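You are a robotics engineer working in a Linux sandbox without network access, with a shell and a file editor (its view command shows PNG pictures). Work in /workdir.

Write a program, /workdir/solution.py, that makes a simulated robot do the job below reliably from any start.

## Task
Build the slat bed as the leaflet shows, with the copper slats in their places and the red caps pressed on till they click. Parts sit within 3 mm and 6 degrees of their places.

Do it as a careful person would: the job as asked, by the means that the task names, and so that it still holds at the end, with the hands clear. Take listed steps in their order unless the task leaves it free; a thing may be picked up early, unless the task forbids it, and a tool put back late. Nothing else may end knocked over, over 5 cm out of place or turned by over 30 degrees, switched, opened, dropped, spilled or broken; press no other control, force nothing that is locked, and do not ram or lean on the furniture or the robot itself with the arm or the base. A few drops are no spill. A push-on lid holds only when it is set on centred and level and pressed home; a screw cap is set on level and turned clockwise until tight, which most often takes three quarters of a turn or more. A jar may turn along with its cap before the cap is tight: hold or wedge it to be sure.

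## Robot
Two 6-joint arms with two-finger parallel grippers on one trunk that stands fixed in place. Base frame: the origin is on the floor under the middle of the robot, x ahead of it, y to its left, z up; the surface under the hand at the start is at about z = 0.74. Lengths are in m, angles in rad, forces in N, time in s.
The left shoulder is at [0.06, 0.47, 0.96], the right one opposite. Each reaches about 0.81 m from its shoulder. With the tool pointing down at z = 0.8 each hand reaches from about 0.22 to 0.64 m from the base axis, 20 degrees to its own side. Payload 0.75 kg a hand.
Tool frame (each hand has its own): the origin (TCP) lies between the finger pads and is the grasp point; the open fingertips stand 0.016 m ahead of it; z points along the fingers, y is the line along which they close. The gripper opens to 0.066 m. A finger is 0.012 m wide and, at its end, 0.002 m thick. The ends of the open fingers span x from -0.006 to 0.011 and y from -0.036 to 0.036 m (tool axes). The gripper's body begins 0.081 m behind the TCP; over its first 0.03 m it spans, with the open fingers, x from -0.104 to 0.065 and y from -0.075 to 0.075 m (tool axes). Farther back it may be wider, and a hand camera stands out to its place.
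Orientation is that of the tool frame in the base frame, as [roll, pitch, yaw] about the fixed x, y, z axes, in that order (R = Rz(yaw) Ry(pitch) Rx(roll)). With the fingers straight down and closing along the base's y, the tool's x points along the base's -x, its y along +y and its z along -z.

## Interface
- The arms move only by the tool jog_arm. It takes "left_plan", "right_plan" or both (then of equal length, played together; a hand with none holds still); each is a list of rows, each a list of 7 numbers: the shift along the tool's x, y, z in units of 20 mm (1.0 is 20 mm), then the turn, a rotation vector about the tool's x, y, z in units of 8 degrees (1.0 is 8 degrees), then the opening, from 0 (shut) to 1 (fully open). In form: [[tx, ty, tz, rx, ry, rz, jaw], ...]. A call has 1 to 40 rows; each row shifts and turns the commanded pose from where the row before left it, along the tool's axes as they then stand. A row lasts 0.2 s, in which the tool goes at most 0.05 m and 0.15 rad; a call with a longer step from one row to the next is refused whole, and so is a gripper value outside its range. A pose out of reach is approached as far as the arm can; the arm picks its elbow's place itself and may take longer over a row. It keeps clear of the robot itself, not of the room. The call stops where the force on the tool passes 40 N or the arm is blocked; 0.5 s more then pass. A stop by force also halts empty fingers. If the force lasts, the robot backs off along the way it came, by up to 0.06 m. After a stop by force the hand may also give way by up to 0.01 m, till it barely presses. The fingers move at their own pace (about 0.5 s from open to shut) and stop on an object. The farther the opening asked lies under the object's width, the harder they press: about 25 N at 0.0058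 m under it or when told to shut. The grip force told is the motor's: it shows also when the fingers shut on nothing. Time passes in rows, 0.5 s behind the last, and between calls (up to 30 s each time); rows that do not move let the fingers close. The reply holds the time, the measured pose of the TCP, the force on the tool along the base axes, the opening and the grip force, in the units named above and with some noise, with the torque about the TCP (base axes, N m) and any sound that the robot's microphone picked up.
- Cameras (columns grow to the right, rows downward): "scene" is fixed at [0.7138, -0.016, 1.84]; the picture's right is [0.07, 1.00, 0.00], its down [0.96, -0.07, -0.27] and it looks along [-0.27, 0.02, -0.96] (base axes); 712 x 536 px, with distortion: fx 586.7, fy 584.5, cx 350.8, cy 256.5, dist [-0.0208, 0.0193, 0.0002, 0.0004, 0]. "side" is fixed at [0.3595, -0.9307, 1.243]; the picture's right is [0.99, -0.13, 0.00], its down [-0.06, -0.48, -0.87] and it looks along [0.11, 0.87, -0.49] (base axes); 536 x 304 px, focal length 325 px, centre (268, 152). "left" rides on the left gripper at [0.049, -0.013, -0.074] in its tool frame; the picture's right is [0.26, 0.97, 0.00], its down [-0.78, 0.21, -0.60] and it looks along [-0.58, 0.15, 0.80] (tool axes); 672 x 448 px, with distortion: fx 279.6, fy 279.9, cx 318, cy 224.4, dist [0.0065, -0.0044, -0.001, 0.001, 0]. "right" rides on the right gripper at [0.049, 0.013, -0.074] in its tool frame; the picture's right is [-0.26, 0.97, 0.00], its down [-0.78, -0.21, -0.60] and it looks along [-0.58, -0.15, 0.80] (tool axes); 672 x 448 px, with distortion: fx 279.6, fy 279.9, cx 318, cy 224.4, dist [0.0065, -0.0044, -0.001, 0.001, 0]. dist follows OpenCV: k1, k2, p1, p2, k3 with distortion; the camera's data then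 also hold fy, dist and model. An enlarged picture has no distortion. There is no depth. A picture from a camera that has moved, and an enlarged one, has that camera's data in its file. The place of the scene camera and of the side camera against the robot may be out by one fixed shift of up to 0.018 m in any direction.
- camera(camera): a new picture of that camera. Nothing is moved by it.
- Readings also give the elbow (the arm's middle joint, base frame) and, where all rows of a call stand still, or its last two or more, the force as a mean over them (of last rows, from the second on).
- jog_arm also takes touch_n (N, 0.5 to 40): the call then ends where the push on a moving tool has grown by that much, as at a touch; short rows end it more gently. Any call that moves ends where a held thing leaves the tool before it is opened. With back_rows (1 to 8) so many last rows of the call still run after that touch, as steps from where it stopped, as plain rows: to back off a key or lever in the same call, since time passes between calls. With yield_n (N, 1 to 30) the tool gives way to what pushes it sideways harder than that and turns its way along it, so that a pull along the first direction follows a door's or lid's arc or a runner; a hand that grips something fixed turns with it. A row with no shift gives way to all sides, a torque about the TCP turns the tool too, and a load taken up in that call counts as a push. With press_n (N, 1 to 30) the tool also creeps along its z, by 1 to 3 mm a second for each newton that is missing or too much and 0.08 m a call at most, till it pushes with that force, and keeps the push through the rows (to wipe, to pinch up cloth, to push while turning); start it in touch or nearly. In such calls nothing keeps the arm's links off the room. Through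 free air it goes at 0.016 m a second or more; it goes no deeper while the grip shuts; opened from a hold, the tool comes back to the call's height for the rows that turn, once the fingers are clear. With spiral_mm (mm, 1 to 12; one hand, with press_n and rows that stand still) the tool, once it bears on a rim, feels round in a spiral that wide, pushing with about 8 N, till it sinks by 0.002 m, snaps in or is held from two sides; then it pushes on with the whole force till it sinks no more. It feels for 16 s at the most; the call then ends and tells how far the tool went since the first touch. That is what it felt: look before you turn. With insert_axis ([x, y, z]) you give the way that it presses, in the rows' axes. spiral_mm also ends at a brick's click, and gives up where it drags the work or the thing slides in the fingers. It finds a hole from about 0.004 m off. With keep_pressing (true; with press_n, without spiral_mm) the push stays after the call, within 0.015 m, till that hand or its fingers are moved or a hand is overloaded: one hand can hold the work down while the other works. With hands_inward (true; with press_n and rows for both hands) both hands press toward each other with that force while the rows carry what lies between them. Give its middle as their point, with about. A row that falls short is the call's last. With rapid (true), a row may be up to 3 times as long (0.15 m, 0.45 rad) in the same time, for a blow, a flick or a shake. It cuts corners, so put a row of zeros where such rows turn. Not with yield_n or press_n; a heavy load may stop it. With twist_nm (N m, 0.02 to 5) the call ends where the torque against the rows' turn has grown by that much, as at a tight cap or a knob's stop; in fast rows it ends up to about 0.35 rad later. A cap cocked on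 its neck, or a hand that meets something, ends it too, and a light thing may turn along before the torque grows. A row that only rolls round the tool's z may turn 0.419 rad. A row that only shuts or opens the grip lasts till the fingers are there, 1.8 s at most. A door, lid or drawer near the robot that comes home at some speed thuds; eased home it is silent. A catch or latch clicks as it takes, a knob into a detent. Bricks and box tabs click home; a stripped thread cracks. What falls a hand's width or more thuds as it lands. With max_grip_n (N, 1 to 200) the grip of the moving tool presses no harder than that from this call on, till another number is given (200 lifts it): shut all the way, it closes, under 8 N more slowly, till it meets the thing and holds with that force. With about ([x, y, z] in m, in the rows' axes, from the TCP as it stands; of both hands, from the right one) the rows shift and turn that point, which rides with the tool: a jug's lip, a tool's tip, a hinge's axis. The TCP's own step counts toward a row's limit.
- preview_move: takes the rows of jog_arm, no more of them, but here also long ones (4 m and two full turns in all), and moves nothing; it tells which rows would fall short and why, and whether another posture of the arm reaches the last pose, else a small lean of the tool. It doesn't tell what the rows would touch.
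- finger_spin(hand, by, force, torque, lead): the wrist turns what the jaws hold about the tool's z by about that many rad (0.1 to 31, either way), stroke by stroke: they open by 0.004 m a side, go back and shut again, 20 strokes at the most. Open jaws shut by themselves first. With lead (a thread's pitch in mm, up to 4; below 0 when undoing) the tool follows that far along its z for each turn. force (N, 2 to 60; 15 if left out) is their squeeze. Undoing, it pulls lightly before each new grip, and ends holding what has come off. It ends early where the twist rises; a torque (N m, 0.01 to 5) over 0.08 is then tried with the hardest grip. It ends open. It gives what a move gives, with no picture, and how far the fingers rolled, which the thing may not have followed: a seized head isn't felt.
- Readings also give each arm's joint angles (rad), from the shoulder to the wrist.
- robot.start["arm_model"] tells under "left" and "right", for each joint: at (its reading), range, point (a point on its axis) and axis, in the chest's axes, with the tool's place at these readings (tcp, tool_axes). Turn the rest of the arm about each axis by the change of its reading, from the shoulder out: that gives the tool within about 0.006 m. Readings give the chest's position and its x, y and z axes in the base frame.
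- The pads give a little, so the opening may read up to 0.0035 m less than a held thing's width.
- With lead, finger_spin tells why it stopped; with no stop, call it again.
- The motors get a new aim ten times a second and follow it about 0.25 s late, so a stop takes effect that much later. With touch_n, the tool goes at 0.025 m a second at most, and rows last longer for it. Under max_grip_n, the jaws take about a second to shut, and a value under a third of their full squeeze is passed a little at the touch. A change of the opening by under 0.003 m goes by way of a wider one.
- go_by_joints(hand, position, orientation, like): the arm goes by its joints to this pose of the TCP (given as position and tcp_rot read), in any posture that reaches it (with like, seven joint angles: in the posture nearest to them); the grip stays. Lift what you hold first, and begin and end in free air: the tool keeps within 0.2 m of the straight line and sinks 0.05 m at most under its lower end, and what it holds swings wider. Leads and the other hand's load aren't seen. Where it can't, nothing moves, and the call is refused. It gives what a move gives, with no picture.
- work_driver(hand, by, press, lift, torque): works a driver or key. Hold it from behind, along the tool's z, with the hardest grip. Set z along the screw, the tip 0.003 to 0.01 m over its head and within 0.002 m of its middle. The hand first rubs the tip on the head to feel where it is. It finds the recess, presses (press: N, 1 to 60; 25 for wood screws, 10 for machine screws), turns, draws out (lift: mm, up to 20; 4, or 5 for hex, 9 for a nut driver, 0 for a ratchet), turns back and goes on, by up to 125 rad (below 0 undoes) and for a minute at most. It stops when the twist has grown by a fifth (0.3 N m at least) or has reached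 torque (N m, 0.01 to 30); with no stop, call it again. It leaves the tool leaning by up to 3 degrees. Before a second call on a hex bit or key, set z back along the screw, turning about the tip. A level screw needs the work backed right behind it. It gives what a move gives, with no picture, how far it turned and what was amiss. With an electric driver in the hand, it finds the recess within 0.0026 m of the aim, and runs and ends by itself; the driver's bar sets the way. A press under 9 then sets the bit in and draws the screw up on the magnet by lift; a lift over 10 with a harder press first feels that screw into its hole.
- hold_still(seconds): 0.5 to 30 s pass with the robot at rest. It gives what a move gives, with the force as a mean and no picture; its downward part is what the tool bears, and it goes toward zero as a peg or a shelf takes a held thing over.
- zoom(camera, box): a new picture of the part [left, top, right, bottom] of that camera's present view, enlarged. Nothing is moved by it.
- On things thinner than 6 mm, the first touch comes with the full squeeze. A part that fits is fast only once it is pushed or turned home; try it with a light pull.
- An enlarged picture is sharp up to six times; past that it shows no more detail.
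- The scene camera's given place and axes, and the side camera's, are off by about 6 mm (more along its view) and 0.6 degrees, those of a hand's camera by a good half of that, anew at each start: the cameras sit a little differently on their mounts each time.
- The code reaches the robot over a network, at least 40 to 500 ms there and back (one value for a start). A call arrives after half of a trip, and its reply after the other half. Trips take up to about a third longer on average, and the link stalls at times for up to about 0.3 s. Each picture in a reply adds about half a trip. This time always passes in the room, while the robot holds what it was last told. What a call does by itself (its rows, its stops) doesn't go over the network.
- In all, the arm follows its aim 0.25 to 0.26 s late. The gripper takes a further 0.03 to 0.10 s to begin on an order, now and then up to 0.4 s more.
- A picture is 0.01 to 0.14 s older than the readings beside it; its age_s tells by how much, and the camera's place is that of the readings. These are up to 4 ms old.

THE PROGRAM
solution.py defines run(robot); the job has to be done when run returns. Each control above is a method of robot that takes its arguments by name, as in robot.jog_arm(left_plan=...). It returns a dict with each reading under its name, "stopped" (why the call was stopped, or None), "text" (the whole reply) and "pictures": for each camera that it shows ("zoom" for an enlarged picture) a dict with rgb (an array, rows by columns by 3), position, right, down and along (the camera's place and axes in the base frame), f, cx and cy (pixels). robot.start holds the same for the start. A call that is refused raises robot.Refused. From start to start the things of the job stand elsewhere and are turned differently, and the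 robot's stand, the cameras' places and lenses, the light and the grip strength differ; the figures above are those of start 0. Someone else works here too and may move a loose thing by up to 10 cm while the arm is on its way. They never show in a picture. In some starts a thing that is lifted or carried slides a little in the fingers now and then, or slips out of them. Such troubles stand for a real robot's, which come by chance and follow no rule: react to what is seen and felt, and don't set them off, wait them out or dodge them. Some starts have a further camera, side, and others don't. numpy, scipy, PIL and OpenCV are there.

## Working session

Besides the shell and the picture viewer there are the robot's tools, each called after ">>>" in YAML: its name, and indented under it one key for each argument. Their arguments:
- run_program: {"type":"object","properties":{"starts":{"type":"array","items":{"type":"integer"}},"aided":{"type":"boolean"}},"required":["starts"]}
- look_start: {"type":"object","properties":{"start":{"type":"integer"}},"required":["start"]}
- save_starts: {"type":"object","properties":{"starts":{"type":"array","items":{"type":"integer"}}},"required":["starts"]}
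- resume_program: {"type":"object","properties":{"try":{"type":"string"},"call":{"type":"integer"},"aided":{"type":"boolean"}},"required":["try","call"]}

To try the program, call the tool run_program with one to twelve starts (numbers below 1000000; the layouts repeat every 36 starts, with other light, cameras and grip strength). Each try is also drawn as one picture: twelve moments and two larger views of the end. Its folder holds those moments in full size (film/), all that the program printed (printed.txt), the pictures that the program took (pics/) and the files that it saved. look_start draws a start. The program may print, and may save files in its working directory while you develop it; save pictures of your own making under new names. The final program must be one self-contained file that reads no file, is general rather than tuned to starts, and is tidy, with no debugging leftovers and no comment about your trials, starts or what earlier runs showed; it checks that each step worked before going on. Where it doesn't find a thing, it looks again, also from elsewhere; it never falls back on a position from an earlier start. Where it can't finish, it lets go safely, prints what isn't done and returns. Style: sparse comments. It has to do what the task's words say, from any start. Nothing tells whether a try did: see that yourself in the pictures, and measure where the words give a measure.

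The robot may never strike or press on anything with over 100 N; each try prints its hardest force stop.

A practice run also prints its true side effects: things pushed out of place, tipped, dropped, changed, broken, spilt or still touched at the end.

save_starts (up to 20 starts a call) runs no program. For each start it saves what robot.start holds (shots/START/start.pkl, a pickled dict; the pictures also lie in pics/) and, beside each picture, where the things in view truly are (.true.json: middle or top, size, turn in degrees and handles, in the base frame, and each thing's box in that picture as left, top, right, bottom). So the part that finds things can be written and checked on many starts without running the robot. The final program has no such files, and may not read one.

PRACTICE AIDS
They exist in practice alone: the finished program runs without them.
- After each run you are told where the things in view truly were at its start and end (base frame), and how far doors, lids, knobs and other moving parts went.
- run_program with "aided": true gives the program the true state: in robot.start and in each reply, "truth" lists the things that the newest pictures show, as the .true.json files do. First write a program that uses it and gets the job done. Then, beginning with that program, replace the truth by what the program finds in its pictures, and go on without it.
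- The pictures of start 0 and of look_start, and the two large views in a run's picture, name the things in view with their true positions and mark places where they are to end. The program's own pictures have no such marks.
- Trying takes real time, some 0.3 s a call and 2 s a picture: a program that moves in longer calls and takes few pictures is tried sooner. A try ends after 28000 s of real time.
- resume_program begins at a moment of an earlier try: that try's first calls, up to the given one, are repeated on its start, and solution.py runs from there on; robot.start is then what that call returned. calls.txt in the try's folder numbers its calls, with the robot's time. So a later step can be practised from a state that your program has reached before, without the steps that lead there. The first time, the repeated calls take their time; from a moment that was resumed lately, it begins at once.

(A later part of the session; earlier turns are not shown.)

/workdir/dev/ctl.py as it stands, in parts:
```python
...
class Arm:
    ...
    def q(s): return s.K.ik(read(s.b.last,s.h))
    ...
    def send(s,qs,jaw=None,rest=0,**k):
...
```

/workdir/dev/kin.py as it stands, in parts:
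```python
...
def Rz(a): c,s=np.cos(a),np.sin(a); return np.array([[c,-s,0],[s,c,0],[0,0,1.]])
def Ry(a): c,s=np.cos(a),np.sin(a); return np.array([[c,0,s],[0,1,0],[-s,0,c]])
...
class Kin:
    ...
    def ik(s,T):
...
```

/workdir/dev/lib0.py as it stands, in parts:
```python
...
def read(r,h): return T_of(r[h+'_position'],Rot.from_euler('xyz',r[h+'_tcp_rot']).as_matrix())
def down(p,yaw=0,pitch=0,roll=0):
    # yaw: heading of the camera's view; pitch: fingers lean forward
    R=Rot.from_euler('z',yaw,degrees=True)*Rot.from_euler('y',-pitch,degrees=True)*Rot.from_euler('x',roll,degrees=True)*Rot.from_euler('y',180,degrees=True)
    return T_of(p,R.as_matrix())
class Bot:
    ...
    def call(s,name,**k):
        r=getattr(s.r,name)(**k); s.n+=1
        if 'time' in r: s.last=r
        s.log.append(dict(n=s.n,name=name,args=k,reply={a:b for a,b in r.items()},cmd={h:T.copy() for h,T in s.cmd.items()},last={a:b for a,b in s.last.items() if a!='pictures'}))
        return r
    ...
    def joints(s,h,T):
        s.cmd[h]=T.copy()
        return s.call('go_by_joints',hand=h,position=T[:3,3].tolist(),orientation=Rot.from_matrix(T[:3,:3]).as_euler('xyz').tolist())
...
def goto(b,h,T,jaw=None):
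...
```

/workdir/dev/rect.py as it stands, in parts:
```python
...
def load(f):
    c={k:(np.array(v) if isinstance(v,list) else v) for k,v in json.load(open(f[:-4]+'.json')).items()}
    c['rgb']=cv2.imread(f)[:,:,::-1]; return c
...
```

View /workdir/v/a.png

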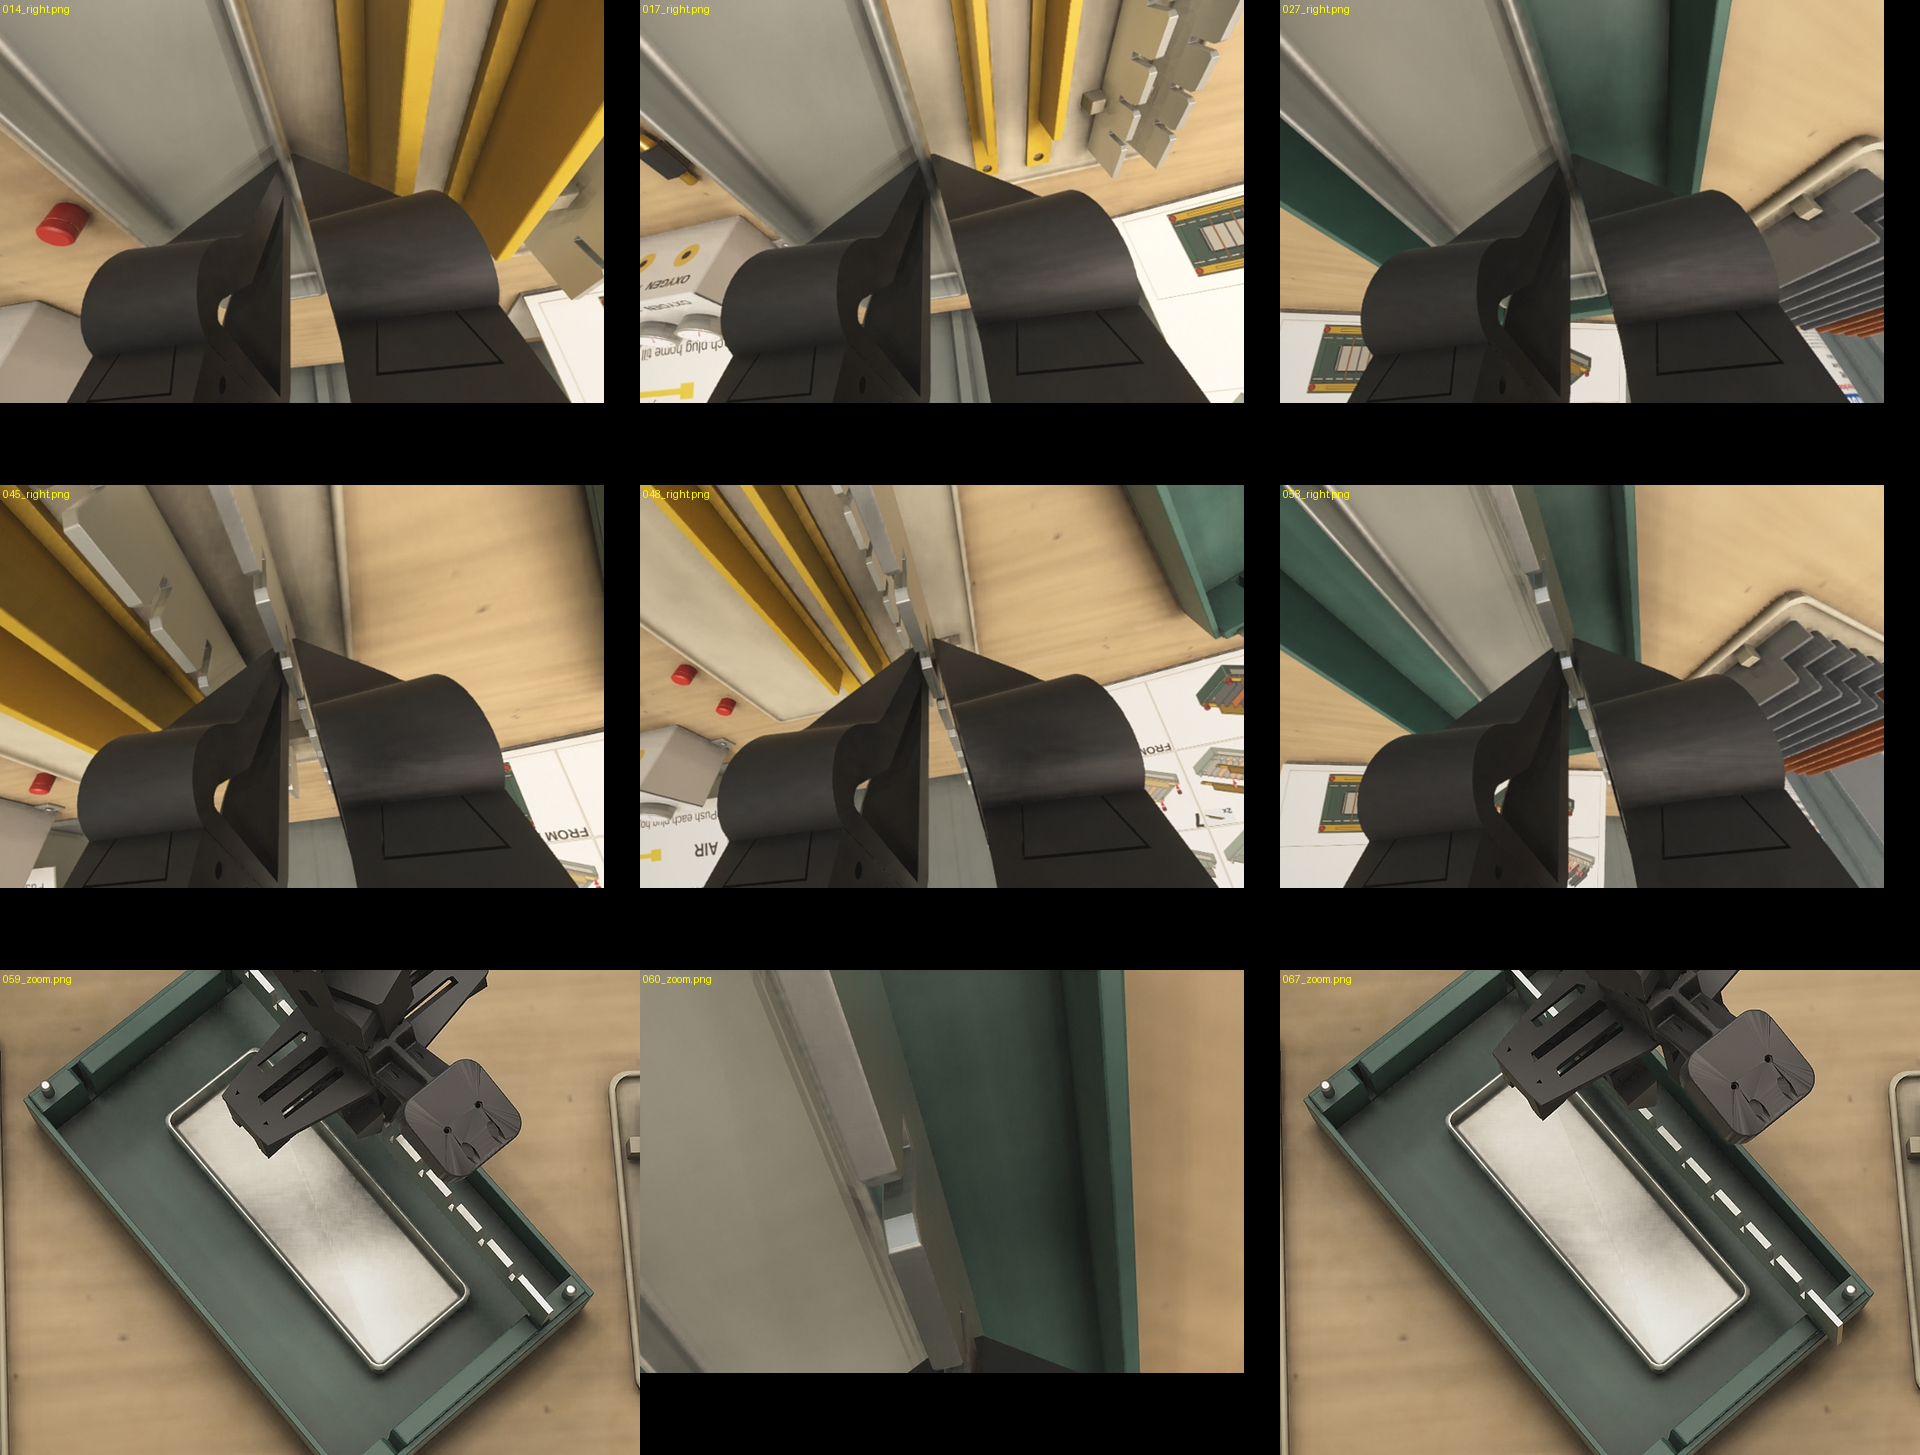

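```bash
cd /workdir; cat > dev/band.py <<'E'
import sys; sys.path.insert(0,'/workdir/dev')
from lib0 import *
np.set_printoptions(suppress=True,linewidth=200,precision=1)
def levers(q):
    B=Rz(q[0])@Ry(q[1]+q[2]); z=(B@Rz(q[3])@Ry(q[4]))[:,2]; r=np.array([np.cos(q[0]),np.sin(q[0]),0]); t=np.cross(z,[0,0,-1.])
    return np.sin(q[1]+.196),np.sin(q[1]+q[2]),z@r,t@B[:,2],t@(B@Rz(q[3]))[:,1]
def data(path):
    st,log=pickle.load(open(path,'rb')); D=[]
    for A,B in zip(log,log[1:]):
        if B['name']!='jog_arm': continue
        for h in('left','right'):
            if h+'_plan' not in B['args']: continue
            K=Kin(h); qa=K.ik(read(A['last'],h)); qb=K.ik(read(B['last'],h)); c=K.ik(B['cmd'][h]); n=len(B['args'][h+'_plan'])
            D.append((h,qb,qb-qa,qb-c,n))
    return D
if __name__=='__main__':
  D=data(sys.argv[1])
  for h in('right','left'):
    d=[x for x in D if x[0]==h]; q=np.array([x[1] for x in d]); dq=np.array([x[2] for x in d]); e=np.array([x[3] for x in d])*1e3; L=np.array([levers(x) for x in q]); n=np.array([x[4] for x in d])
    for j,cols in enumerate([[],[0,1,2],[1,2],[3],[4],[]]):
        for sg in(1,-1):
            m=sg*dq[:,j]>0.03; A=np.c_[np.ones(m.sum()),L[m][:,cols],abs(dq[m,j])/n[m]/.2]
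            x=np.linalg.lstsq(A,e[m,j],rcond=None)[0]; print(h,j+1,sg,m.sum(),x,'rms %.1f of %.1f'%((A@x-e[m,j]).std(),e[m,j].std()),'mean %.1f'%e[m,j].mean())
E
python dev/band.py runs/008_start0/log.pkl
```

```text
right 1 1 20 [-3.   9.9] rms 4.1 of 4.2 mean -1.4
right 1 -1 20 [-2.1  5.1] rms 3.9 of 3.9 mean -1.1
right 2 1 21 [-6.  15.7 -4.  12.1 -0.4] rms 4.9 of 5.3 mean 2.4
right 2 -1 20 [18.9 24.6 -2.7  6.6 10.7] rms 2.8 of 8.0 mean 27.7
right 3 1 20 [ -6.4  17.7  -9.  -19.1] rms 4.4 of 6.5 mean 3.2
right 3 -1 22 [ 11.1  10.8 -22.1   7.2] rms 8.7 of 10.4 mean 21.5
right 4 1 21 [  1.1   5.7 -26.6] rms 3.7 of 8.5 mean -6.0
right 4 -1 20 [ 2.  12.   9.1] rms 2.0 of 4.1 mean 4.9
right 5 1 19 [ -4.8  17.9 -23.4] rms 5.2 of 6.4 mean -11.2
right 5 -1 22 [1.6 0.2 9.5] rms 3.6 of 4.0 mean 3.4
right 6 1 20 [-1.8 -7. ] rms 5.1 of 5.2 mean -6.2
right 6 -1 23 [-0.4 11. ] rms 5.7 of 6.3 mean 6.5
left 1 1 16 [-3.4  5.3] rms 3.0 of 3.1 mean -2.2
left 1 -1 18 [  2.9 -10.4] rms 2.3 of 2.7 mean 0.9
left 2 1 16 [-33.4   9.9  37.9   9.7 -26.2] rms 5.7 of 6.3 mean 7.3
left 2 -1 19 [ 9.1 20.  13.7  8.4 -0.5] rms 3.0 of 7.0 mean 32.5
left 3 1 18 [ 11.  -11.6  -8.6  -7.8] rms 4.7 of 5.2 mean -2.5
left 3 -1 16 [ 78.9 -70.5 -16.1  22.5] rms 10.7 of 11.2 mean 15.1
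left 4 1 21 [ -2.   10.7 -22.1] rms 3.8 of 5.6 mean -6.9
left 4 -1 14 [ 2.2  0.7 11.8] rms 2.5 of 3.1 mean 4.9
left 5 1 19 [ -2.8   1.8 -11. ] rms 5.0 of 5.3 mean -4.6
left 5 -1 16 [1.7 4.4 7.6] rms 4.4 of 4.8 mean 4.1
left 6 1 18 [  1.3 -10.5] rms 4.3 of 4.8 mean -3.8
left 6 -1 18 [3.9 2.2] rms 5.0 of 5.0 mean 4.9
```

```bash
cd /workdir; cat > solution.py <<'E'
import sys; sys.path.insert(0,'/workdir/dev')
from ctl import *
np.set_printoptions(suppress=True,linewidth=200)
def run(robot):
    b=Bot(robot); rng=np.random.default_rng(1); out=[]
    b.joints('left',down([0.25,0.45,1.02])); b.joints('right',down([0.3,-0.45,1.0]))
    for h,k in(('right',1),('left',-1)):
        A=Arm(b,h); A.off*=0; A.base=np.eye(4); n=0
        while n<8:
            r=rng.uniform(.35,.72); a=rng.uniform(0,.7)*k
            T=down([.06+r*np.cos(a),-k*.47+r*np.sin(a),rng.uniform(.89,.92)],np.degrees(a)+rng.uniform(-70,70),rng.uniform(0,38)); q=A.K.ik(T)
            if q is None or (q>HI-.06).any() or q[2]<.5: continue
            n+=1; goto(b,h,T); s0=rng.choice([-1,1],6)
            for s in(s0,-s0,s0):
                B=np.array([15,55,40,15,25,15])*1e-3*s; a0=A.aim; E=[]
                A.send([a0+(q-B-a0)*t for t in(.5,1)]+[q-B*t for t in(1,.6,.3,.12,.04,0)]); E.append(A.q-A.aim)
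                b.call('hold_still',seconds=2); E.append(A.q-A.aim)
                A.send([q+s*t for t in(.004,.007,.009,.01)]); E.append(A.q-A.aim)
                out.append((h,q,s,np.array(E))); print(h,s,*(np.array(E)*1e3).round(1))
        goto(b,h,down([0.25,-k*0.45,1.02]))
    pickle.dump(out,open('band.pkl','wb'))
E
```

```text
(no output)
```

>>> run_program:
  starts: [0,14,7]

```text
start 0: the program ran to its end; ended at 338 s after 164 calls; force stops 0; side effects: none; picture: runs/010_start0/film.png
truly, at the start (base frame, m): slat frame middle [0.448, -0.006, 0.773], turned -144.0 degrees; slag pan middle [0.537, -0.407, 0.755], turned 0.0 degrees; slat comb middle [0.485, -0.217, 0.768], turned 0.0 degrees; slat comb middle [0.485, -0.247, 0.768], turned 0.0 degrees; steel slat middle [0.477, 0.333, 0.769], turned -1.0 degrees; steel slat middle [0.477, 0.307, 0.769], turned -1.0 degrees; copper slat middle [0.479, 0.437, 0.769], turned -1.0 degrees; steel slat middle [0.476, 0.281, 0.769], turned -1.0 degrees; copper slat middle [0.479, 0.411, 0.769], turned -1.0 degrees; copper slat middle [0.478, 0.385, 0.769], turned -1.0 degrees; steel slat middle [0.476, 0.255, 0.769], turned -1.0 degrees; copper slat middle [0.478, 0.359, 0.769], turned -1.0 degrees; steel slat middle [0.476, 0.229, 0.769], turned -1.0 degrees; steel slat middle [0.475, 0.203, 0.769], turned -1.0 degrees; fence middle [0.485, -0.29, 0.763], turned 0.0 degrees; fence middle [0.485, -0.335, 0.763], turned 0.0 degrees
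truly, at the end (base frame, m): slat frame middle [0.448, -0.006, 0.773], turned -144.0 degrees; slag pan middle [0.537, -0.407, 0.755], turned 0.0 degrees; slat comb middle [0.485, -0.217, 0.768], turned 0.0 degrees; slat comb middle [0.485, -0.247, 0.768], turned 0.0 degrees; steel slat middle [0.477, 0.333, 0.769], turned -1.0 degrees; steel slat middle [0.477, 0.307, 0.769], turned -1.0 degrees; copper slat middle [0.479, 0.437, 0.769], turned -1.0 degrees; steel slat middle [0.476, 0.281, 0.769], turned -1.0 degrees; copper slat middle [0.479, 0.411, 0.769], turned -1.0 degrees; copper slat middle [0.478, 0.385, 0.769], turned -1.0 degrees; steel slat middle [0.476, 0.255, 0.769], turned -1.0 degrees; copper slat middle [0.478, 0.359, 0.769], turned -1.0 degrees; steel slat middle [0.476, 0.229, 0.769], turned -1.0 degrees; steel slat middle [0.475, 0.203, 0.769], turned -1.0 degrees; fence middle [0.485, -0.29, 0.763], turned 0.0 degrees; fence middle [0.485, -0.335, 0.763], turned 0.0 degrees
-0.5  0.2 -5.2] [-3.6  7.4 15.5 -0.6  2.  -4.7] [-3.6  7.1 16.8 -6.9  0.3 -2.9]
left [-1 -1  1 -1  1 -1] [ 1.4 40.9 -0.5  4.5 -2.6  2.9] [ 1.  39.4  0.6  4.5 -2.1  2.6] [ 4.3 39.6  2.9 -0.   2.4  9.2]
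left [ 1  1 -1  1 -1  1] [-2.4  6.3 17.1 -7.3  5.2  1.2] [-2.3  7.6 14.6 -6.6  5.6  0.1] [-5.1  8.5 13.3  0.4  3.4 -4.4]
left [-1 -1 -1 -1  1 -1] [ 3.6 34.9 12.2  0.5 -0.2  0.5] [ 3.7 34.8  8.6 -0.2  1.5  1.4] [ 2.9 37.3  9.6  1.5  4.   4.7]
left [ 1  1  1  1 -1  1] [-1.4  2.6  5.2 -3.6 -5.1  0. ] [-0.2  2.9  6.3 -5.2 -4.2  1.6] [-2.5  4.3  1.1 -2.6  2.   0.4]
left [-1 -1 -1 -1  1 -1] [ 4.8 34.8 13.6 -1.5 -1.2  2.3] [ 2.9 33.8 11.1  0.9 -0.2 -0.1] [ 3.2 39.2  6.2 -0.2  7.5  7.9]
left [-1  1  1 -1 -1  1] [ 3.3  4.5 24.2  1.6 -8.  -0.9] [ 3.   5.2 23.2  1.7 -7.7 -1.2] [ 2.8 13.9 13.3  0.3 -5.1  0. ]
left [ 1 -1 -1  1  1 -1] [-5.1 30.  18.9  1.5  2.5  0.3] [-4.7 27.7 17.3  1.1  2.4  0.5] [-2.8 28.6 25.4 -5.9 -7.1  8.7]
left [-1  1  1 -1 -1  1] [ 4.1  8.4 13.7 -0.3 -7.1  2.7] [ 3.7  8.8 13.8  0.2 -6.6  2.2] [ 2.8 17.3 -4.2  4.7 10.7 -2.5]
left [ 1  1 -1  1  1  1] [-4.7  4.6 13.   2.9  1.2 -7.7] [-4.3  6.1 11.2  2.9  1.5 -7.2] [-3.5  4.6  9.8 -0.7  3.4  0.6]
left [-1 -1  1 -1 -1 -1] [ 3.1 24.1  0.1  0.2  4.1  2.4] [ 2.7 22.9  2.2  0.1  3.2  2.2] [ 2.8 28.2 -3.7  6.2  9.5  5. ]
left [ 1  1 -1  1  1  1] [-2.6  3.6 12.6 -5.8 -1.4  5. ] [-2.4  4.5 10.2 -5.6  0.1  4.9] [-3.2  1.8 14.  -6.2 -3.7 -0.2]
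left [ 1  1 -1  1  1 -1] [-3.4  2.9 20.3 -3.2 -5.9  2.7] [-3.3  3.7 18.2 -2.3 -5.3  1.5] [-4.3  5.  14.2 -3.1 -1.9  2.8]
left [-1 -1  1 -1 -1  1] [ 1.6 40.8 -7.4  2.8  9.6 -1.7] [ 1.4 39.6 -6.7  2.9 10.  -2. ] [ 3.3 38.9 -3.9  4.3  6.8 -1.4]
left [ 1  1 -1  1  1 -1] [-2.9  8.3 10.4 -4.7  0.1  5.4] [-2.7  9.6  7.4 -4.6  1.7  3.4] [-1.6  6.4 11.  -3.2  2.8  3.4]
left [ 1 -1  1 -1 -1  1] [-3.2 33.8 -0.6  4.7  6.8  1.9] [-3.1 32.7  0.5  4.7  6.8  2. ] [-4.6 33.2 -1.7  3.6  6.5 -4.9]
left [-1  1 -1  1  1 -1] [ 3.1  0.8 19.7 -5.9 -6.7  3.2] [ 3.   2.  17.  -6.  -5.2  3.3] [ 4.6  2.9 15.8 -5.6 -3.2  6.6]
left [ 1 -1  1 -1 -1  1] [-5.8 31.7 -2.6  5.3  9.1 -3.8] [-5.6 30.4 -1.2  5.3  9.  -3.5] [-6.6 34.8 -3.9  4.6  7.9 -7.4]
left [ 1 -1 -1 -1  1  1] [-6.  32.3 12.9  2.6  3.1 -3.1] [-1.7 29.3 11.9 -3.7  2.2  5.8] [-4.  32.6 11.6 -3.8  4.8  4. ]
left [-1  1  1  1 -1 -1] [ 0.4  1.8  3.9 -2.3 -0.1  1.3] [-0.1  2.5  4.8 -0.9  0.3  0.5] [ 3.6 -1.4  8.6 -5.7 -5.7  4.4]
left [ 1 -1 -1 -1  1  1] [-5.2 30.7  8.7 -0.6  3.8 -2.1] [-5.1 30.5  6.5 -0.2  5.2 -1.9] [-4.7 34.6 12.8  0.6 -1.3 -1.1]

start 14: the program ran to its end; ended at 341 s after 164 calls; force stops 0; side effects: none; picture: runs/010_start14/film.png
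truly, at the start (base frame, m): slat frame middle [0.645, -0.111, 0.773], turned -93.0 degrees; slag pan middle [0.637, -0.512, 0.755], turned 1.0 degrees; slat comb middle [0.581, -0.323, 0.768], turned 1.0 degrees; slat comb middle [0.582, -0.353, 0.768], turned 1.0 degrees; steel slat middle [0.532, 0.229, 0.769], turned -12.0 degrees; steel slat middle [0.527, 0.204, 0.769], turned -12.0 degrees; copper slat middle [0.553, 0.331, 0.769], turned -12.0 degrees; steel slat middle [0.521, 0.178, 0.769], turned -12.0 degrees; copper slat middle [0.548, 0.305, 0.769], turned -12.0 degrees; copper slat middle [0.542, 0.28, 0.769], turned -12.0 degrees; steel slat middle [0.516, 0.153, 0.769], turned -12.0 degrees; copper slat middle [0.537, 0.254, 0.769], turned -12.0 degrees; steel slat middle [0.511, 0.127, 0.769], turned -12.0 degrees; steel slat middle [0.505, 0.102, 0.769], turned -12.0 degrees; fence middle [0.583, -0.396, 0.763], turned 1.0 degrees; fence middle [0.584, -0.441, 0.763], turned 1.0 degrees
truly, at the end (base frame, m): slat frame middle [0.645, -0.111, 0.773], turned -93.0 degrees; slag pan middle [0.637, -0.512, 0.755], turned 1.0 degrees; slat comb middle [0.581, -0.323, 0.768], turned 1.0 degrees; slat comb middle [0.582, -0.353, 0.768], turned 1.0 degrees; steel slat middle [0.532, 0.229, 0.769], turned -12.0 degrees; steel slat middle [0.527, 0.204, 0.769], turned -12.0 degrees; copper slat middle [0.553, 0.331, 0.769], turned -12.0 degrees; steel slat middle [0.521, 0.178, 0.769], turned -12.0 degrees; copper slat middle [0.548, 0.305, 0.769], turned -12.0 degrees; copper slat middle [0.542, 0.28, 0.769], turned -12.0 degrees; steel slat middle [0.516, 0.153, 0.769], turned -12.0 degrees; copper slat middle [0.537, 0.254, 0.769], turned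 -12.0 degrees; steel slat middle [0.511, 0.127, 0.769], turned -12.0 degrees; steel slat middle [0.505, 0.102, 0.769], turned -12.0 degrees; fence middle [0.583, -0.396, 0.763], turned 1.0 degrees; fence middle [0.584, -0.441, 0.763], turned 1.0 degrees
0.7 -7.5] [-2.   7.2 16.4 -2.2  1.8 -7.4] [-3.  10.7  6.4 -6.6  6.3  0.2]
left [-1 -1  1 -1  1 -1] [ 0.5 41.  -2.4  3.6  1.1  2.7] [ 0.4 39.8 -1.8  3.6  1.7  2.7] [ 2.5 36.8  4.   2.1 -4.9  4.8]
left [ 1  1 -1  1 -1  1] [-2.3  3.5 20.7 -4.3  0.2 -2. ] [-2.3  4.3 19.  -3.9  0.1 -2.1] [-2.4 10.7  5.7 -5.2  8.6 -3.5]
left [-1 -1 -1 -1  1 -1] [ 2.  30.7 14.2 -0.6 -2.7  6.6] [ 2.3 30.8 10.7 -1.4 -1.   5.7] [ 2.  33.5  9.5  1.2 -1.3  4.5]
left [ 1  1  1  1 -1  1] [-1.7  4.2  3.4 -5.2 -2.1 -1.6] [-1.9  4.2  5.1 -5.  -3.8 -2.1] [-2.7  5.7  3.   0.3  0.3 -1.6]
left [-1 -1 -1 -1  1 -1] [ 4.6 35.4  8.9 -2.2  0.   9. ] [ 3.6 34.8  7.4 -0.5  0.9  6.6] [ 0.3 34.9  8.8  2.2  2.9 -1.6]
left [-1  1  1 -1 -1  1] [ 2.6 10.1 -0.2  1.6  4.5 -1.3] [ 2.2  9.4  3.6  2.   2.3 -1.4] [ 3.5  9.7 12.9  5.  -1.1 -3. ]
left [ 1 -1 -1  1  1 -1] [-3.  33.6 28.  -1.  -8.3  5. ] [-2.8 34.8 21.2 -1.3 -3.5  4.8] [-3.5 36.9  9.3 -1.  -2.1  6.3]
left [-1  1  1 -1 -1  1] [ 1.6  5.8  5.5  2.8  0.6 -1.4] [ 1.5  7.1  5.2  1.8  2.  -2.1] [  1.6   2.2  26.4   3.9 -11.   -3.9]
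left [ 1  1 -1  1  1  1] [-2.2  1.7 18.   0.3 -5.8 -1.3] [-1.3  1.7 17.7 -1.3 -6.9  0.7] [-3.   2.6 15.  -2.3 -5.1  0.5]
left [-1 -1  1 -1 -1 -1] [ 2.6 25.5 -0.1  1.6  3.4  3. ] [ 2.3 24.6  0.3  1.7  3.7  2.6] [ 4.1 22.7  0.6  2.1  5.6  7. ]
left [ 1  1 -1  1  1  1] [-0.6  3.5 13.6 -1.6  1.5 -0.7] [-1.5  3.9 12.2 -0.5 -0.3 -2.3] [-1.2  1.7 12.4 -3.1  1.4 -2.5]
left [ 1  1 -1  1  1 -1] [-2.   5.6 12.5 -3.2 -0.6  4.8] [-2.   6.2 11.2 -2.4 -0.5  4.5] [-1.7  6.  13.9 -2.5 -2.9  7.3]
left [-1 -1  1 -1 -1  1] [ 2.1 38.3  1.1  4.3  2.  -4.3] [ 1.7 37.2  1.8  4.4  2.5 -4.7] [ 1.  37.8  2.6  0.5  1.9 -0.2]
left [ 1  1 -1  1  1 -1] [-1.6  6.7 13.6 -2.6 -3.3  7.1] [-1.7  7.2 12.4 -1.7 -3.4  4.8] [-2.   8.7  7.3 -2.4  0.8  5.7]
left [ 1 -1  1 -1 -1  1] [-1.6 31.2 -2.3  0.9  8.9  1.6] [-1.5 30.1 -1.2  0.9  9.   1.8] [-3.8 30.2 -2.3  2.   9.3  1. ]
left [-1  1 -1  1  1 -1] [ 2.9  4.6 10.8 -4.7  1.8  2.7] [ 2.3  4.4 11.  -3.3  0.3  1.4] [ 3.   2.1 16.1 -0.3 -4.2  6.3]
left [ 1 -1  1 -1 -1  1] [ 0.2 32.7 -3.2 -2.3  8.6  4.1] [ 0.3 31.6 -2.1 -2.3  8.6  4.2] [-4.5 32.3 -3.   1.   9.6 -1.2]
left [ 1 -1 -1 -1  1  1] [-1.8 31.2 11.5 -3.8  4.3  5.5] [-1.1 29.6 10.2 -5.8  5.   8. ] [-2.5 29.3 12.6 -0.8  3.9  1.9]
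left [-1  1  1  1 -1 -1] [ 2.1  4.7  1.2 -4.7  2.1  2.5] [ 2.7  5.3  1.6 -7.   2.2  6.3] [ 3.2  2.   4.1 -5.1  2.2  4.8]
left [ 1 -1 -1 -1  1  1] [-3.4 29.5 19.8 -0.4 -4.7  3.5] [-3.  28.7 15.9  0.5 -1.7  3.1] [-2.2 30.4 11.8 -1.1  2.2  2.3]

start 7: the program ran to its end; ended at 370 s after 164 calls; force stops 0; side effects: none; picture: runs/010_start7/film.png
truly, at the start (base frame, m): slat frame middle [0.571, -0.015, 0.773], turned 162.0 degrees; slag pan middle [0.645, -0.4, 0.755], turned 1.0 degrees; slat comb middle [0.59, -0.211, 0.768], turned 1.0 degrees; slat comb middle [0.591, -0.241, 0.768], turned 1.0 degrees; steel slat middle [0.577, 0.339, 0.769], turned 0.0 degrees; steel slat middle [0.577, 0.313, 0.769], turned 0.0 degrees; copper slat middle [0.578, 0.443, 0.769], turned 0.0 degrees; steel slat middle [0.577, 0.287, 0.769], turned 0.0 degrees; copper slat middle [0.578, 0.417, 0.769], turned 0.0 degrees; copper slat middle [0.578, 0.391, 0.769], turned 0.0 degrees; steel slat middle [0.577, 0.261, 0.769], turned 0.0 degrees; copper slat middle [0.577, 0.365, 0.769], turned 0.0 degrees; steel slat middle [0.577, 0.235, 0.769], turned 0.0 degrees; steel slat middle [0.577, 0.209, 0.769], turned 0.0 degrees; fence middle [0.591, -0.284, 0.763], turned 1.0 degrees; fence middle [0.592, -0.329, 0.763], turned 1.0 degrees
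truly, at the end (base frame, m): slat frame middle [0.571, -0.015, 0.773], turned 162.0 degrees; slag pan middle [0.645, -0.4, 0.755], turned 1.0 degrees; slat comb middle [0.59, -0.211, 0.768], turned 1.0 degrees; slat comb middle [0.591, -0.241, 0.768], turned 1.0 degrees; steel slat middle [0.577, 0.339, 0.769], turned 0.0 degrees; steel slat middle [0.577, 0.313, 0.769], turned 0.0 degrees; copper slat middle [0.578, 0.443, 0.769], turned 0.0 degrees; steel slat middle [0.577, 0.287, 0.769], turned 0.0 degrees; copper slat middle [0.578, 0.417, 0.769], turned 0.0 degrees; copper slat middle [0.578, 0.391, 0.769], turned 0.0 degrees; steel slat middle [0.577, 0.261, 0.769], turned 0.0 degrees; copper slat middle [0.577, 0.365, 0.769], turned 0.0 degrees; steel slat middle [0.577, 0.235, 0.769], turned 0.0 degrees; steel slat middle [0.577, 0.209, 0.769], turned 0.0 degrees; fence middle [0.591, -0.284, 0.763], turned 1.0 degrees; fence middle [0.592, -0.329, 0.763], turned 1.0 degrees
3.1 -4.9] [-2.9  4.9 17.2 -5.1 -0.2 -3. ] [-5.5  6.5 15.4 -1.6  4.6 -6.8]
left [-1 -1  1 -1  1 -1] [ 1.3 40.8 -2.9 -0.8  1.1  0.5] [ 0.9 39.  -1.2 -0.3  1.5 -2. ] [  2.4  33.6  10.8   2.  -10.8   1.4]
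left [ 1  1 -1  1 -1  1] [-2.4  8.8 10.  -6.6  3.6  1.4] [-2.1  8.8 10.6 -5.7  1.1  1.2] [-3.5  3.8 16.1 -4.4 -2.4 -1.6]
left [-1 -1 -1 -1  1 -1] [ 1.9 35.4 12.8  5.4 -0.7  0.4] [ 2.  33.6 10.7  4.1 -0.4 -0.3] [-1.  35.7 11.5  3.7  3.3  3.9]
left [ 1  1  1  1 -1  1] [-2.1  0.   4.3 -6.5 -3.2  1. ] [-1.8  1.7  4.5 -3.2 -1.5 -0.3] [-2.3  4.   0.2 -5.5  1.8 -4.9]
left [-1 -1 -1 -1  1 -1] [ 2.9 37.1 12.2  1.5  0.4  1.1] [ 2.7 35.9  9.7  0.9  3.3 -0.4] [ 1.8 35.3 13.1 -1.   1.3  3.5]
left [-1  1  1 -1 -1  1] [ 3.8  8.9  4.2 -1.6  3.5  2. ] [ 3.6  8.6  6.5 -1.6  1.5  2. ] [ 2.5  9.1  3.5  7.2  0.8 -2.4]
left [ 1 -1 -1  1  1 -1] [-2.9 41.5 13.  -0.8  3.   1.5] [-3.1 41.5  9.5  0.9  4.9  0.5] [-3.7 42.8 14.3 -5.   1.   3.9]
left [-1  1  1 -1 -1  1] [ 0.9  5.  11.7  2.9  0.4 -2.6] [ 1.   6.2 13.8  3.  -0.8 -0.3] [ 1.9 12.7  6.1  4.4  6.  -3.8]
left [ 1  1 -1  1  1  1] [-2.5 -0.3 17.1 -1.4 -3.1 -4.6] [-2.7  0.4 14.6 -1.2 -1.2 -5.1] [-1.1  2.6 15.  -4.4 -1.6  3.8]
left [-1 -1  1 -1 -1 -1] [ 1.  29.5 -5.1  8.6  8.  -3.3] [ 1.6 29.1 -4.9  6.3  9.4 -1.2] [ 3.2 29.6 -7.8  7.2  9.4  4.5]
left [ 1  1 -1  1  1  1] [-1.3  3.4 14.1 -4.   0.   5.2] [-1.2  5.4 12.5 -4.  -0.4  5.4] [-4.6  2.7 13.4 -1.2  2.  -3. ]
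left [ 1  1 -1  1  1 -1] [-4.5  5.8 13.9  1.3 -0.8  0.1] [-4.3  7.1 12.   1.3 -0.2  0.3] [-1.5 11.1  4.1 -4.7  6.4  3.7]
left [-1 -1  1 -1 -1  1] [ 2.9 41.1 -5.2  4.4  5.7 -3.7] [ 2.7 39.8 -4.6  4.4  6.3 -3.9] [ 2.5 37.2 -0.4  4.5  2.1 -3.1]
left [ 1  1 -1  1  1 -1] [-2.3  5.5 18.1 -4.1 -4.1  4.1] [-2.4  5.8 16.8 -2.5 -4.5  3.4] [-3.5  3.3 20.9  0.3 -7.1  7.9]
left [ 1 -1  1 -1 -1  1] [-4.8 27.5  4.2  2.7 -0.2 -2.7] [-4.6 26.1  6.1  2.7 -0.7 -2.6] [-3.3 32.7  0.9  1.1  5.4 -1.5]
left [-1  1 -1  1  1 -1] [ 2.4  3.3 15.  -4.2  1.6  3.8] [ 1.8  3.5 14.  -2.9  0.8  2.6] [ 1.8  2.6 15.7 -2.8 -0.9  4.5]
left [ 1 -1  1 -1 -1  1] [-2.  30.8 -2.6  2.2  7.9  2.6] [-2.1 29.7 -1.2  2.3  7.7  0.4] [-1.9 28.8  0.4 -2.6  5.1  3.1]
left [ 1 -1 -1 -1  1  1] [-0.9 29.5 15.4 -1.6 -3.1  4.5] [-0.1 29.  12.4 -3.8 -1.9  7.4] [-5.7 31.2 16.6  3.  -0.2 -3.6]
left [-1  1  1  1 -1 -1] [ 5.6  0.9  5.8 -7.6 -4.3  7.5] [ 4.3  1.6  7.7 -6.1 -5.   6.8] [ 3.8  0.9  6.7 -1.9 -6.6 -0.9]
left [ 1 -1 -1 -1  1  1] [-4.8 35.2 12.5  2.5  1.7 -4.1] [-4.6 33.3 10.6  2.7  3.2 -4.4] [-4.2 31.3 16.8  1.7 -1.4  1.4]
```

```bash
cd /workdir; ls -la --time-style=full-iso runs/01*/band.pkl
```

```text
-rw-r--r-- 1 agent agent 12854 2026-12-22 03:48:28.422272484 +0000 runs/010_start0/band.pkl
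-rw-r--r-- 1 agent agent 12854 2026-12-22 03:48:33.017251540 +0000 runs/010_start14/band.pkl
-rw-r--r-- 1 agent agent 12854 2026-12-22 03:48:49.228267025 +0000 runs/010_start7/band.pkl
```

```bash
cd /workdir; cat > dev/t5.py <<'E'
from band import *
from vis import untwist,inv
np.set_printoptions(precision=2)
D=[(st,)+d for st in(0,14,7) for d in pickle.load(open(f'/workdir/runs/010_start{st}/band.pkl','rb'))]
q=np.array([d[2] for d in D]); s=np.array([d[3] for d in D]); E=np.array([d[4] for d in D])*1e3; L=np.array([levers(x) for x in q]); st=np.array([d[0] for d in D])
res=np.zeros_like(E)
for j,cols in enumerate([[],[0,1,2],[1,2],[3],[4],[]]):
    A=np.c_[np.ones(len(q)),L[:,cols]]; A=np.c_[A,A*-s[:,j:j+1]]
    x=np.linalg.lstsq(np.vstack([A,A]),np.r_[E[:,0,j],E[:,2,j]],rcond=None)[0]; res[:,:,j]=E[:,:,j]-(A@x)[:,None]
    print(j+1,x,res[:,:,j].std(0),[(-res[st==k,0,j]*s[st==k,j]).mean().round(1) for k in(0,14,7)])
print(np.corrcoef(res[:,0].T))
C=np.array([[np.r_[(Kin(d[1]).fk(d[2]+r*1e-3)-Kin(d[1]).fk(d[2]))[:3,3]*1e3,Rot.from_matrix(Kin(d[1]).fk(d[2]+r*1e-3)[:3,:3]@Kin(d[1]).fk(d[2])[:3,:3].T).as_rotvec()*1e3] for r in rr] for d,rr in zip(D,res)])
print('cart',C.std(0)); print('creep',(C[:,1]-C[:,0]).std(0),'step',(C[:,2]-C[:,0]).std(0),'repeat',(C[2::3,0]-C[0::3,0]).std(0))
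print('same pose other start',(C[:48,0]-C[48:96,0]).std(0))
for i in range(0,48,3): print(q[i],C[i,0],C[i+2,0])
E
cd dev; python t5.py
```

```text
1 [0.21 2.77] [1.55 1.52 1.47] [np.float64(-0.0), np.float64(-0.3), np.float64(-0.3)]
2 [13.96 20.3  -7.14 -0.63 15.13 12.03 -8.36 -1.49] [2.61 2.62 2.87] [np.float64(0.5), np.float64(-0.2), np.float64(0.5)]
3 [-12.31  19.69   8.39  16.94 -11.39  -5.27] [4.83 4.47 4.62] [np.float64(-0.9), np.float64(0.5), np.float64(1.9)]
4 [-0.21  9.24  2.42 -1.57] [2.53 2.61 2.65] [np.float64(0.1), np.float64(-0.4), np.float64(-0.1)]
5 [ 1.29  0.17  3.73 -5.99] [3.73 3.63 4.26] [np.float64(0.1), np.float64(0.6), np.float64(-0.2)]
6 [0.8  2.55] [3.06 3.09 3.16] [np.float64(-0.2), np.float64(-0.4), np.float64(-0.9)]
[[ 1.    0.02  0.04 -0.47 -0.1   0.36]
 [ 0.02  1.   -0.74  0.15  0.56 -0.14]
 [ 0.04 -0.74  1.   -0.09 -0.72  0.07]
 [-0.47  0.15 -0.09  1.    0.14 -0.66]
 [-0.1   0.56 -0.72  0.14  1.   -0.11]
 [ 0.36 -0.14  0.07 -0.66 -0.11  1.  ]]
cart [[0.73 0.71 1.05 2.33 2.99 2.54]
 [0.65 0.72 1.28 2.45 2.85 2.48]
 [0.71 0.64 1.25 2.61 3.43 2.37]]
creep [0.43 0.25 0.75 1.34 1.85 0.95] step [0.79 0.75 1.08 2.94 3.76 3.15] repeat [0.77 0.76 1.05 2.53 3.24 2.91]
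same pose other start [0.72 0.81 1.5  2.63 3.12 3.  ]
[ 0.6   0.66  1.15  0.2   1.25 -1.22] [ 0.74  3.02  2.82  5.22 -4.45  3.72] [-1.31  0.89 -0.34  0.25  4.49  7.58]
[ 0.01  0.6   1.2   0.02  1.13 -0.11] [-0.4   0.06 -0.36 -0.15  5.74  0.91] [-1.   -0.43  0.05 -0.63  1.65 -2.28]
[ 0.44  0.09  2.13 -0.59  0.62  1.17] [ 0.1  -0.79 -0.35 -0.64  2.44 -0.85] [-0.23 -0.99  0.54 -3.44 -0.87  0.11]
[ 0.63  0.65  1.2   0.03  0.99 -0.09] [ 0.4  -0.29 -0.78 -1.51  2.6   2.56] [ 0.75  0.69  0.16 -2.35  0.54  1.92]
[ 0.18  0.57  1.25  0.01  0.98 -0.03] [ 0.35  0.88 -0.43 -0.76  1.39 -0.71] [-0.05  0.57  0.07  3.35  0.21 -1.37]
[ 0.46  0.09  2.    0.34  0.93 -1.25] [-0.33  0.21 -0.1   1.77 -2.38  1.86] [-0.23  0.    0.19  1.8  -2.36 -0.14]
[ 0.68  0.81  0.9  -0.33  1.14  0.88] [-0.12  2.09  1.55  1.25 -3.92  2.49] [-1.57 -0.88 -1.69 -3.47  3.62  2.08]
[ 0.62  0.66  1.11  0.    1.36 -0.22] [-0.47  0.54  0.32  0.22 -3.84  3.27] [-0.67  0.14 -0.19 -2.76 -1.17  1.27]
[-0.48  0.46  1.48 -0.    1.2   0.25] [ 0.04 -0.55  0.1  -3.24 -1.49 -4.39] [-0.04 -0.86 -0.4   0.89 -2.61 -0.34]
[-0.31  0.69  1.05  0.13  1.14 -0.45] [-0.56 -0.03 -1.14  2.49  0.02  1.  ] [-1.26 -0.12 -1.16 -0.93  5.65 -1.85]
[-0.45  0.46  1.48  0.17  1.16 -1.34] [-0.24  0.34 -0.22  0.31  1.89  3.97] [-0.42  0.64 -0.63 -1.11  3.22  3.88]
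[-0.46  0.96  0.6  -0.09  1.32  0.34] [-1.03  0.51 -3.9   0.82  3.98  0.52] [ 0.45 -0.08 -2.68 -2.71 -0.97 -2.24]
[-0.09  0.13  1.99 -0.13  0.85  0.58] [-0.97 -0.11 -1.11  3.24  5.45  0.94] [-0.18 -0.6  -0.39 -2.2   0.74 -4.54]
[-0.03  0.64  1.13 -0.06  1.3   0.74] [-0.99 -0.62 -0.42 -1.11  0.26  0.26] [ 0.1  -0.71 -0.31 -2.51  1.63 -1.91]
[-0.62  0.38  1.62  0.08  1.04 -0.64] [-0.04  0.32 -0.41  4.39  0.71 -5.3 ] [-0.39 -0.76  1.11  3.18 -1.12 -2.39]
[-0.75  0.36  1.63  0.23  0.86 -0.67] [-1.34 -0.59 -0.51  3.99  2.05 -2.07] [-0.5  -1.43  1.55 -1.33  0.16 -0.7 ]
```

```bash
cd /workdir; python dev/t4.py 2>&1 | grep -E '^[0-9]+ \[' | head -14; python - <<'E'
import sys; sys.path.insert(0,'/workdir/dev')
from lib0 import *
np.set_printoptions(suppress=True,linewidth=200,precision=1)
st,log=pickle.load(open('runs/008_start0/log.pkl','rb'))
K=Kin('right')
for L in log[32:72:3]:
    q=np.array(L['last']['right_joint angles'])[J]; print(L['n'],(K.ik(read(L['last'],'right'))-q)*1e3,(q-K.ik(L['cmd']['right']))*1e3,L['last']['right_force'],L['last']['right_ft_torque'])
E
```

```text
35 [ 14.7   0.7  -5.4 -16.9 -15.4   3.2] [  1.  -3.  38.   4. -16.  13.]
38 [ 15.3   0.1  -3.4 -17.2 -17.1   4.6] [ -4.   7.  30.   2. -13.   4.]
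41 [ 15.3   0.2  -3.1 -18.3 -17.3   3.2] [  5.   8.  41.   4. -15.   8.]
44 [ 15.5  -2.4   1.  -19.1 -19.8   5.7] [ 1. 35. 17.  3. -0.  3.]
47 [ 16.2  -1.8   0.7 -19.7 -18.7   5.7] [0. 4. 6. 3. 1. 2.]
50 [ 15.3   0.8  -5.  -18.2 -16.1   2.7] [ 1.  9. 26.  2. -4.  4.]
53 [ 16.2  -0.6  -1.  -19.8 -17.5   5.2] [-0. 10.  4.  4. -5.  1.]
56 [ 15.6  -0.4  -2.1 -18.5 -17.    4.6] [ 1. 10. 13.  9. -5.  2.]
59 [ 15.1  -2.    1.2 -17.2 -20.4   4.1] [ 1. 13. 17. -1. -3.  5.]
62 [ 15.2  -1.5  -0.6 -18.3 -20.    3.9] [ 1. 11. 24.  1. -0.  6.]
65 [ 15.2  -1.1  -1.6 -17.5 -17.2   4.6] [  1.  11.  20.   0. -13.   3.]
68 [ 15.5  -1.1   0.9 -18.7 -18.7   3.9] [  0.  12.  23.   4. -10.   9.]
71 [ 14.9   0.   -4.5 -17.  -15.7   3.1] [ 1. 12. 22.  3. -6. -1.]
148 [ 1.6 -8.8 -6.3 -1.4 72.1 52. ] [ -1.  -2.  22. -10.   6.   4.]
33 [ 0.5 -0.1 -0.2 -2.   0.4  3.2] [ 0.  24.3 14.3  2.6 -6.9 -6. ] [7.5, 6.2, 0.1] [-0.06, 0.22, 0.0]
36 [ 1.1 -2.4  4.9 -0.1 -3.1  2.7] [ 3.4  6.  21.2  1.8 -7.8  3.5] [-3.0, -5.8, -0.4] [-0.09, 0.02, -0.02]
39 [-0.6  1.2 -3.1  1.   1.6  0.4] [-4.6 11.  24.2  1.8 -5.8  2.5] [5.5, 8.5, 2.6] [-0.23, 0.07, -0.04]
42 [-0.9  0.5 -0.4 -0.4  0.9  0.4] [ 3.4 -4.  33.2  0.8 -9.8  2.5] [-4.8, -9.9, 0.2] [-0.07, 0.05, -0.03]
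45 [-0.5  1.  -2.8  0.1  2.4  1.3] [ 1.4 44.   5.2  1.8  3.2  2.5] [1.4, 2.4, -4.4] [0.15, -0.21, 0.05]
48 [-0.6  0.9 -1.2  0.3  0.5  1.4] [1.4 9.  2.2 0.8 1.2 2.5] [0.4, 1.8, 2.8] [-0.12, 0.09, -0.05]
51 [-0.6 -1.9  2.9  0.3 -0.7  1.2] [ 1.4 13.  14.2  1.8 -0.8  0.5] [-7.1, -12.3, -4.1] [0.19, -0.07, 0.01]
54 [-1.5  1.7 -3.5  2.5  2.8 -1.5] [ 1.4 11.   9.2 -6.2 -3.8  2.5] [2.3, 5.5, 3.8] [-0.12, 0.03, -0.05]
57 [-0.3 -1.4  2.5  0.3 -1.6  0.4] [ 1.4 11.  21.2 10.8 -7.8  2.5] [-0.9, -1.6, 0.4] [0.13, 0.01, 0.05]
60 [-0.8 -0.6  0.9  0.4  1.1  0.6] [  1.4  11.   26.2   0.8 -21.8   5.5] [4.3, 7.2, 1.2] [0.23, -0.01, 0.11]
63 [-1.2 -0.8  2.8  1.8 -1.3  0.1] [ 1.4 11.  11.2  0.8  8.2  2.5] [-5.3, -9.4, -1.9] [-0.22, 0.09, -0.12]
66 [-1.2 -2.1  3.9  2.2 -1.9  0.5] [ 1.4 11.  18.2  1.8 -5.8 -4.5] [3.0, 5.8, 3.0] [-0.25, 0.07, -0.11]
69 [-0.6  3.1 -5.7  1.   4.6  2.2] [ 1.4 11.  26.2  1.8 -9.8  8.5] [2.5, 5.5, 2.3] [-0.21, 0.08, -0.06]
72 [ 0.1 -0.7  3.7 -2.2 -1.4  0.6] [ -1.4  11.3  20.5   3.1 -11.   -9.1] [4.9, 5.7, 1.0] [0.02, -0.1, 0.02]
```

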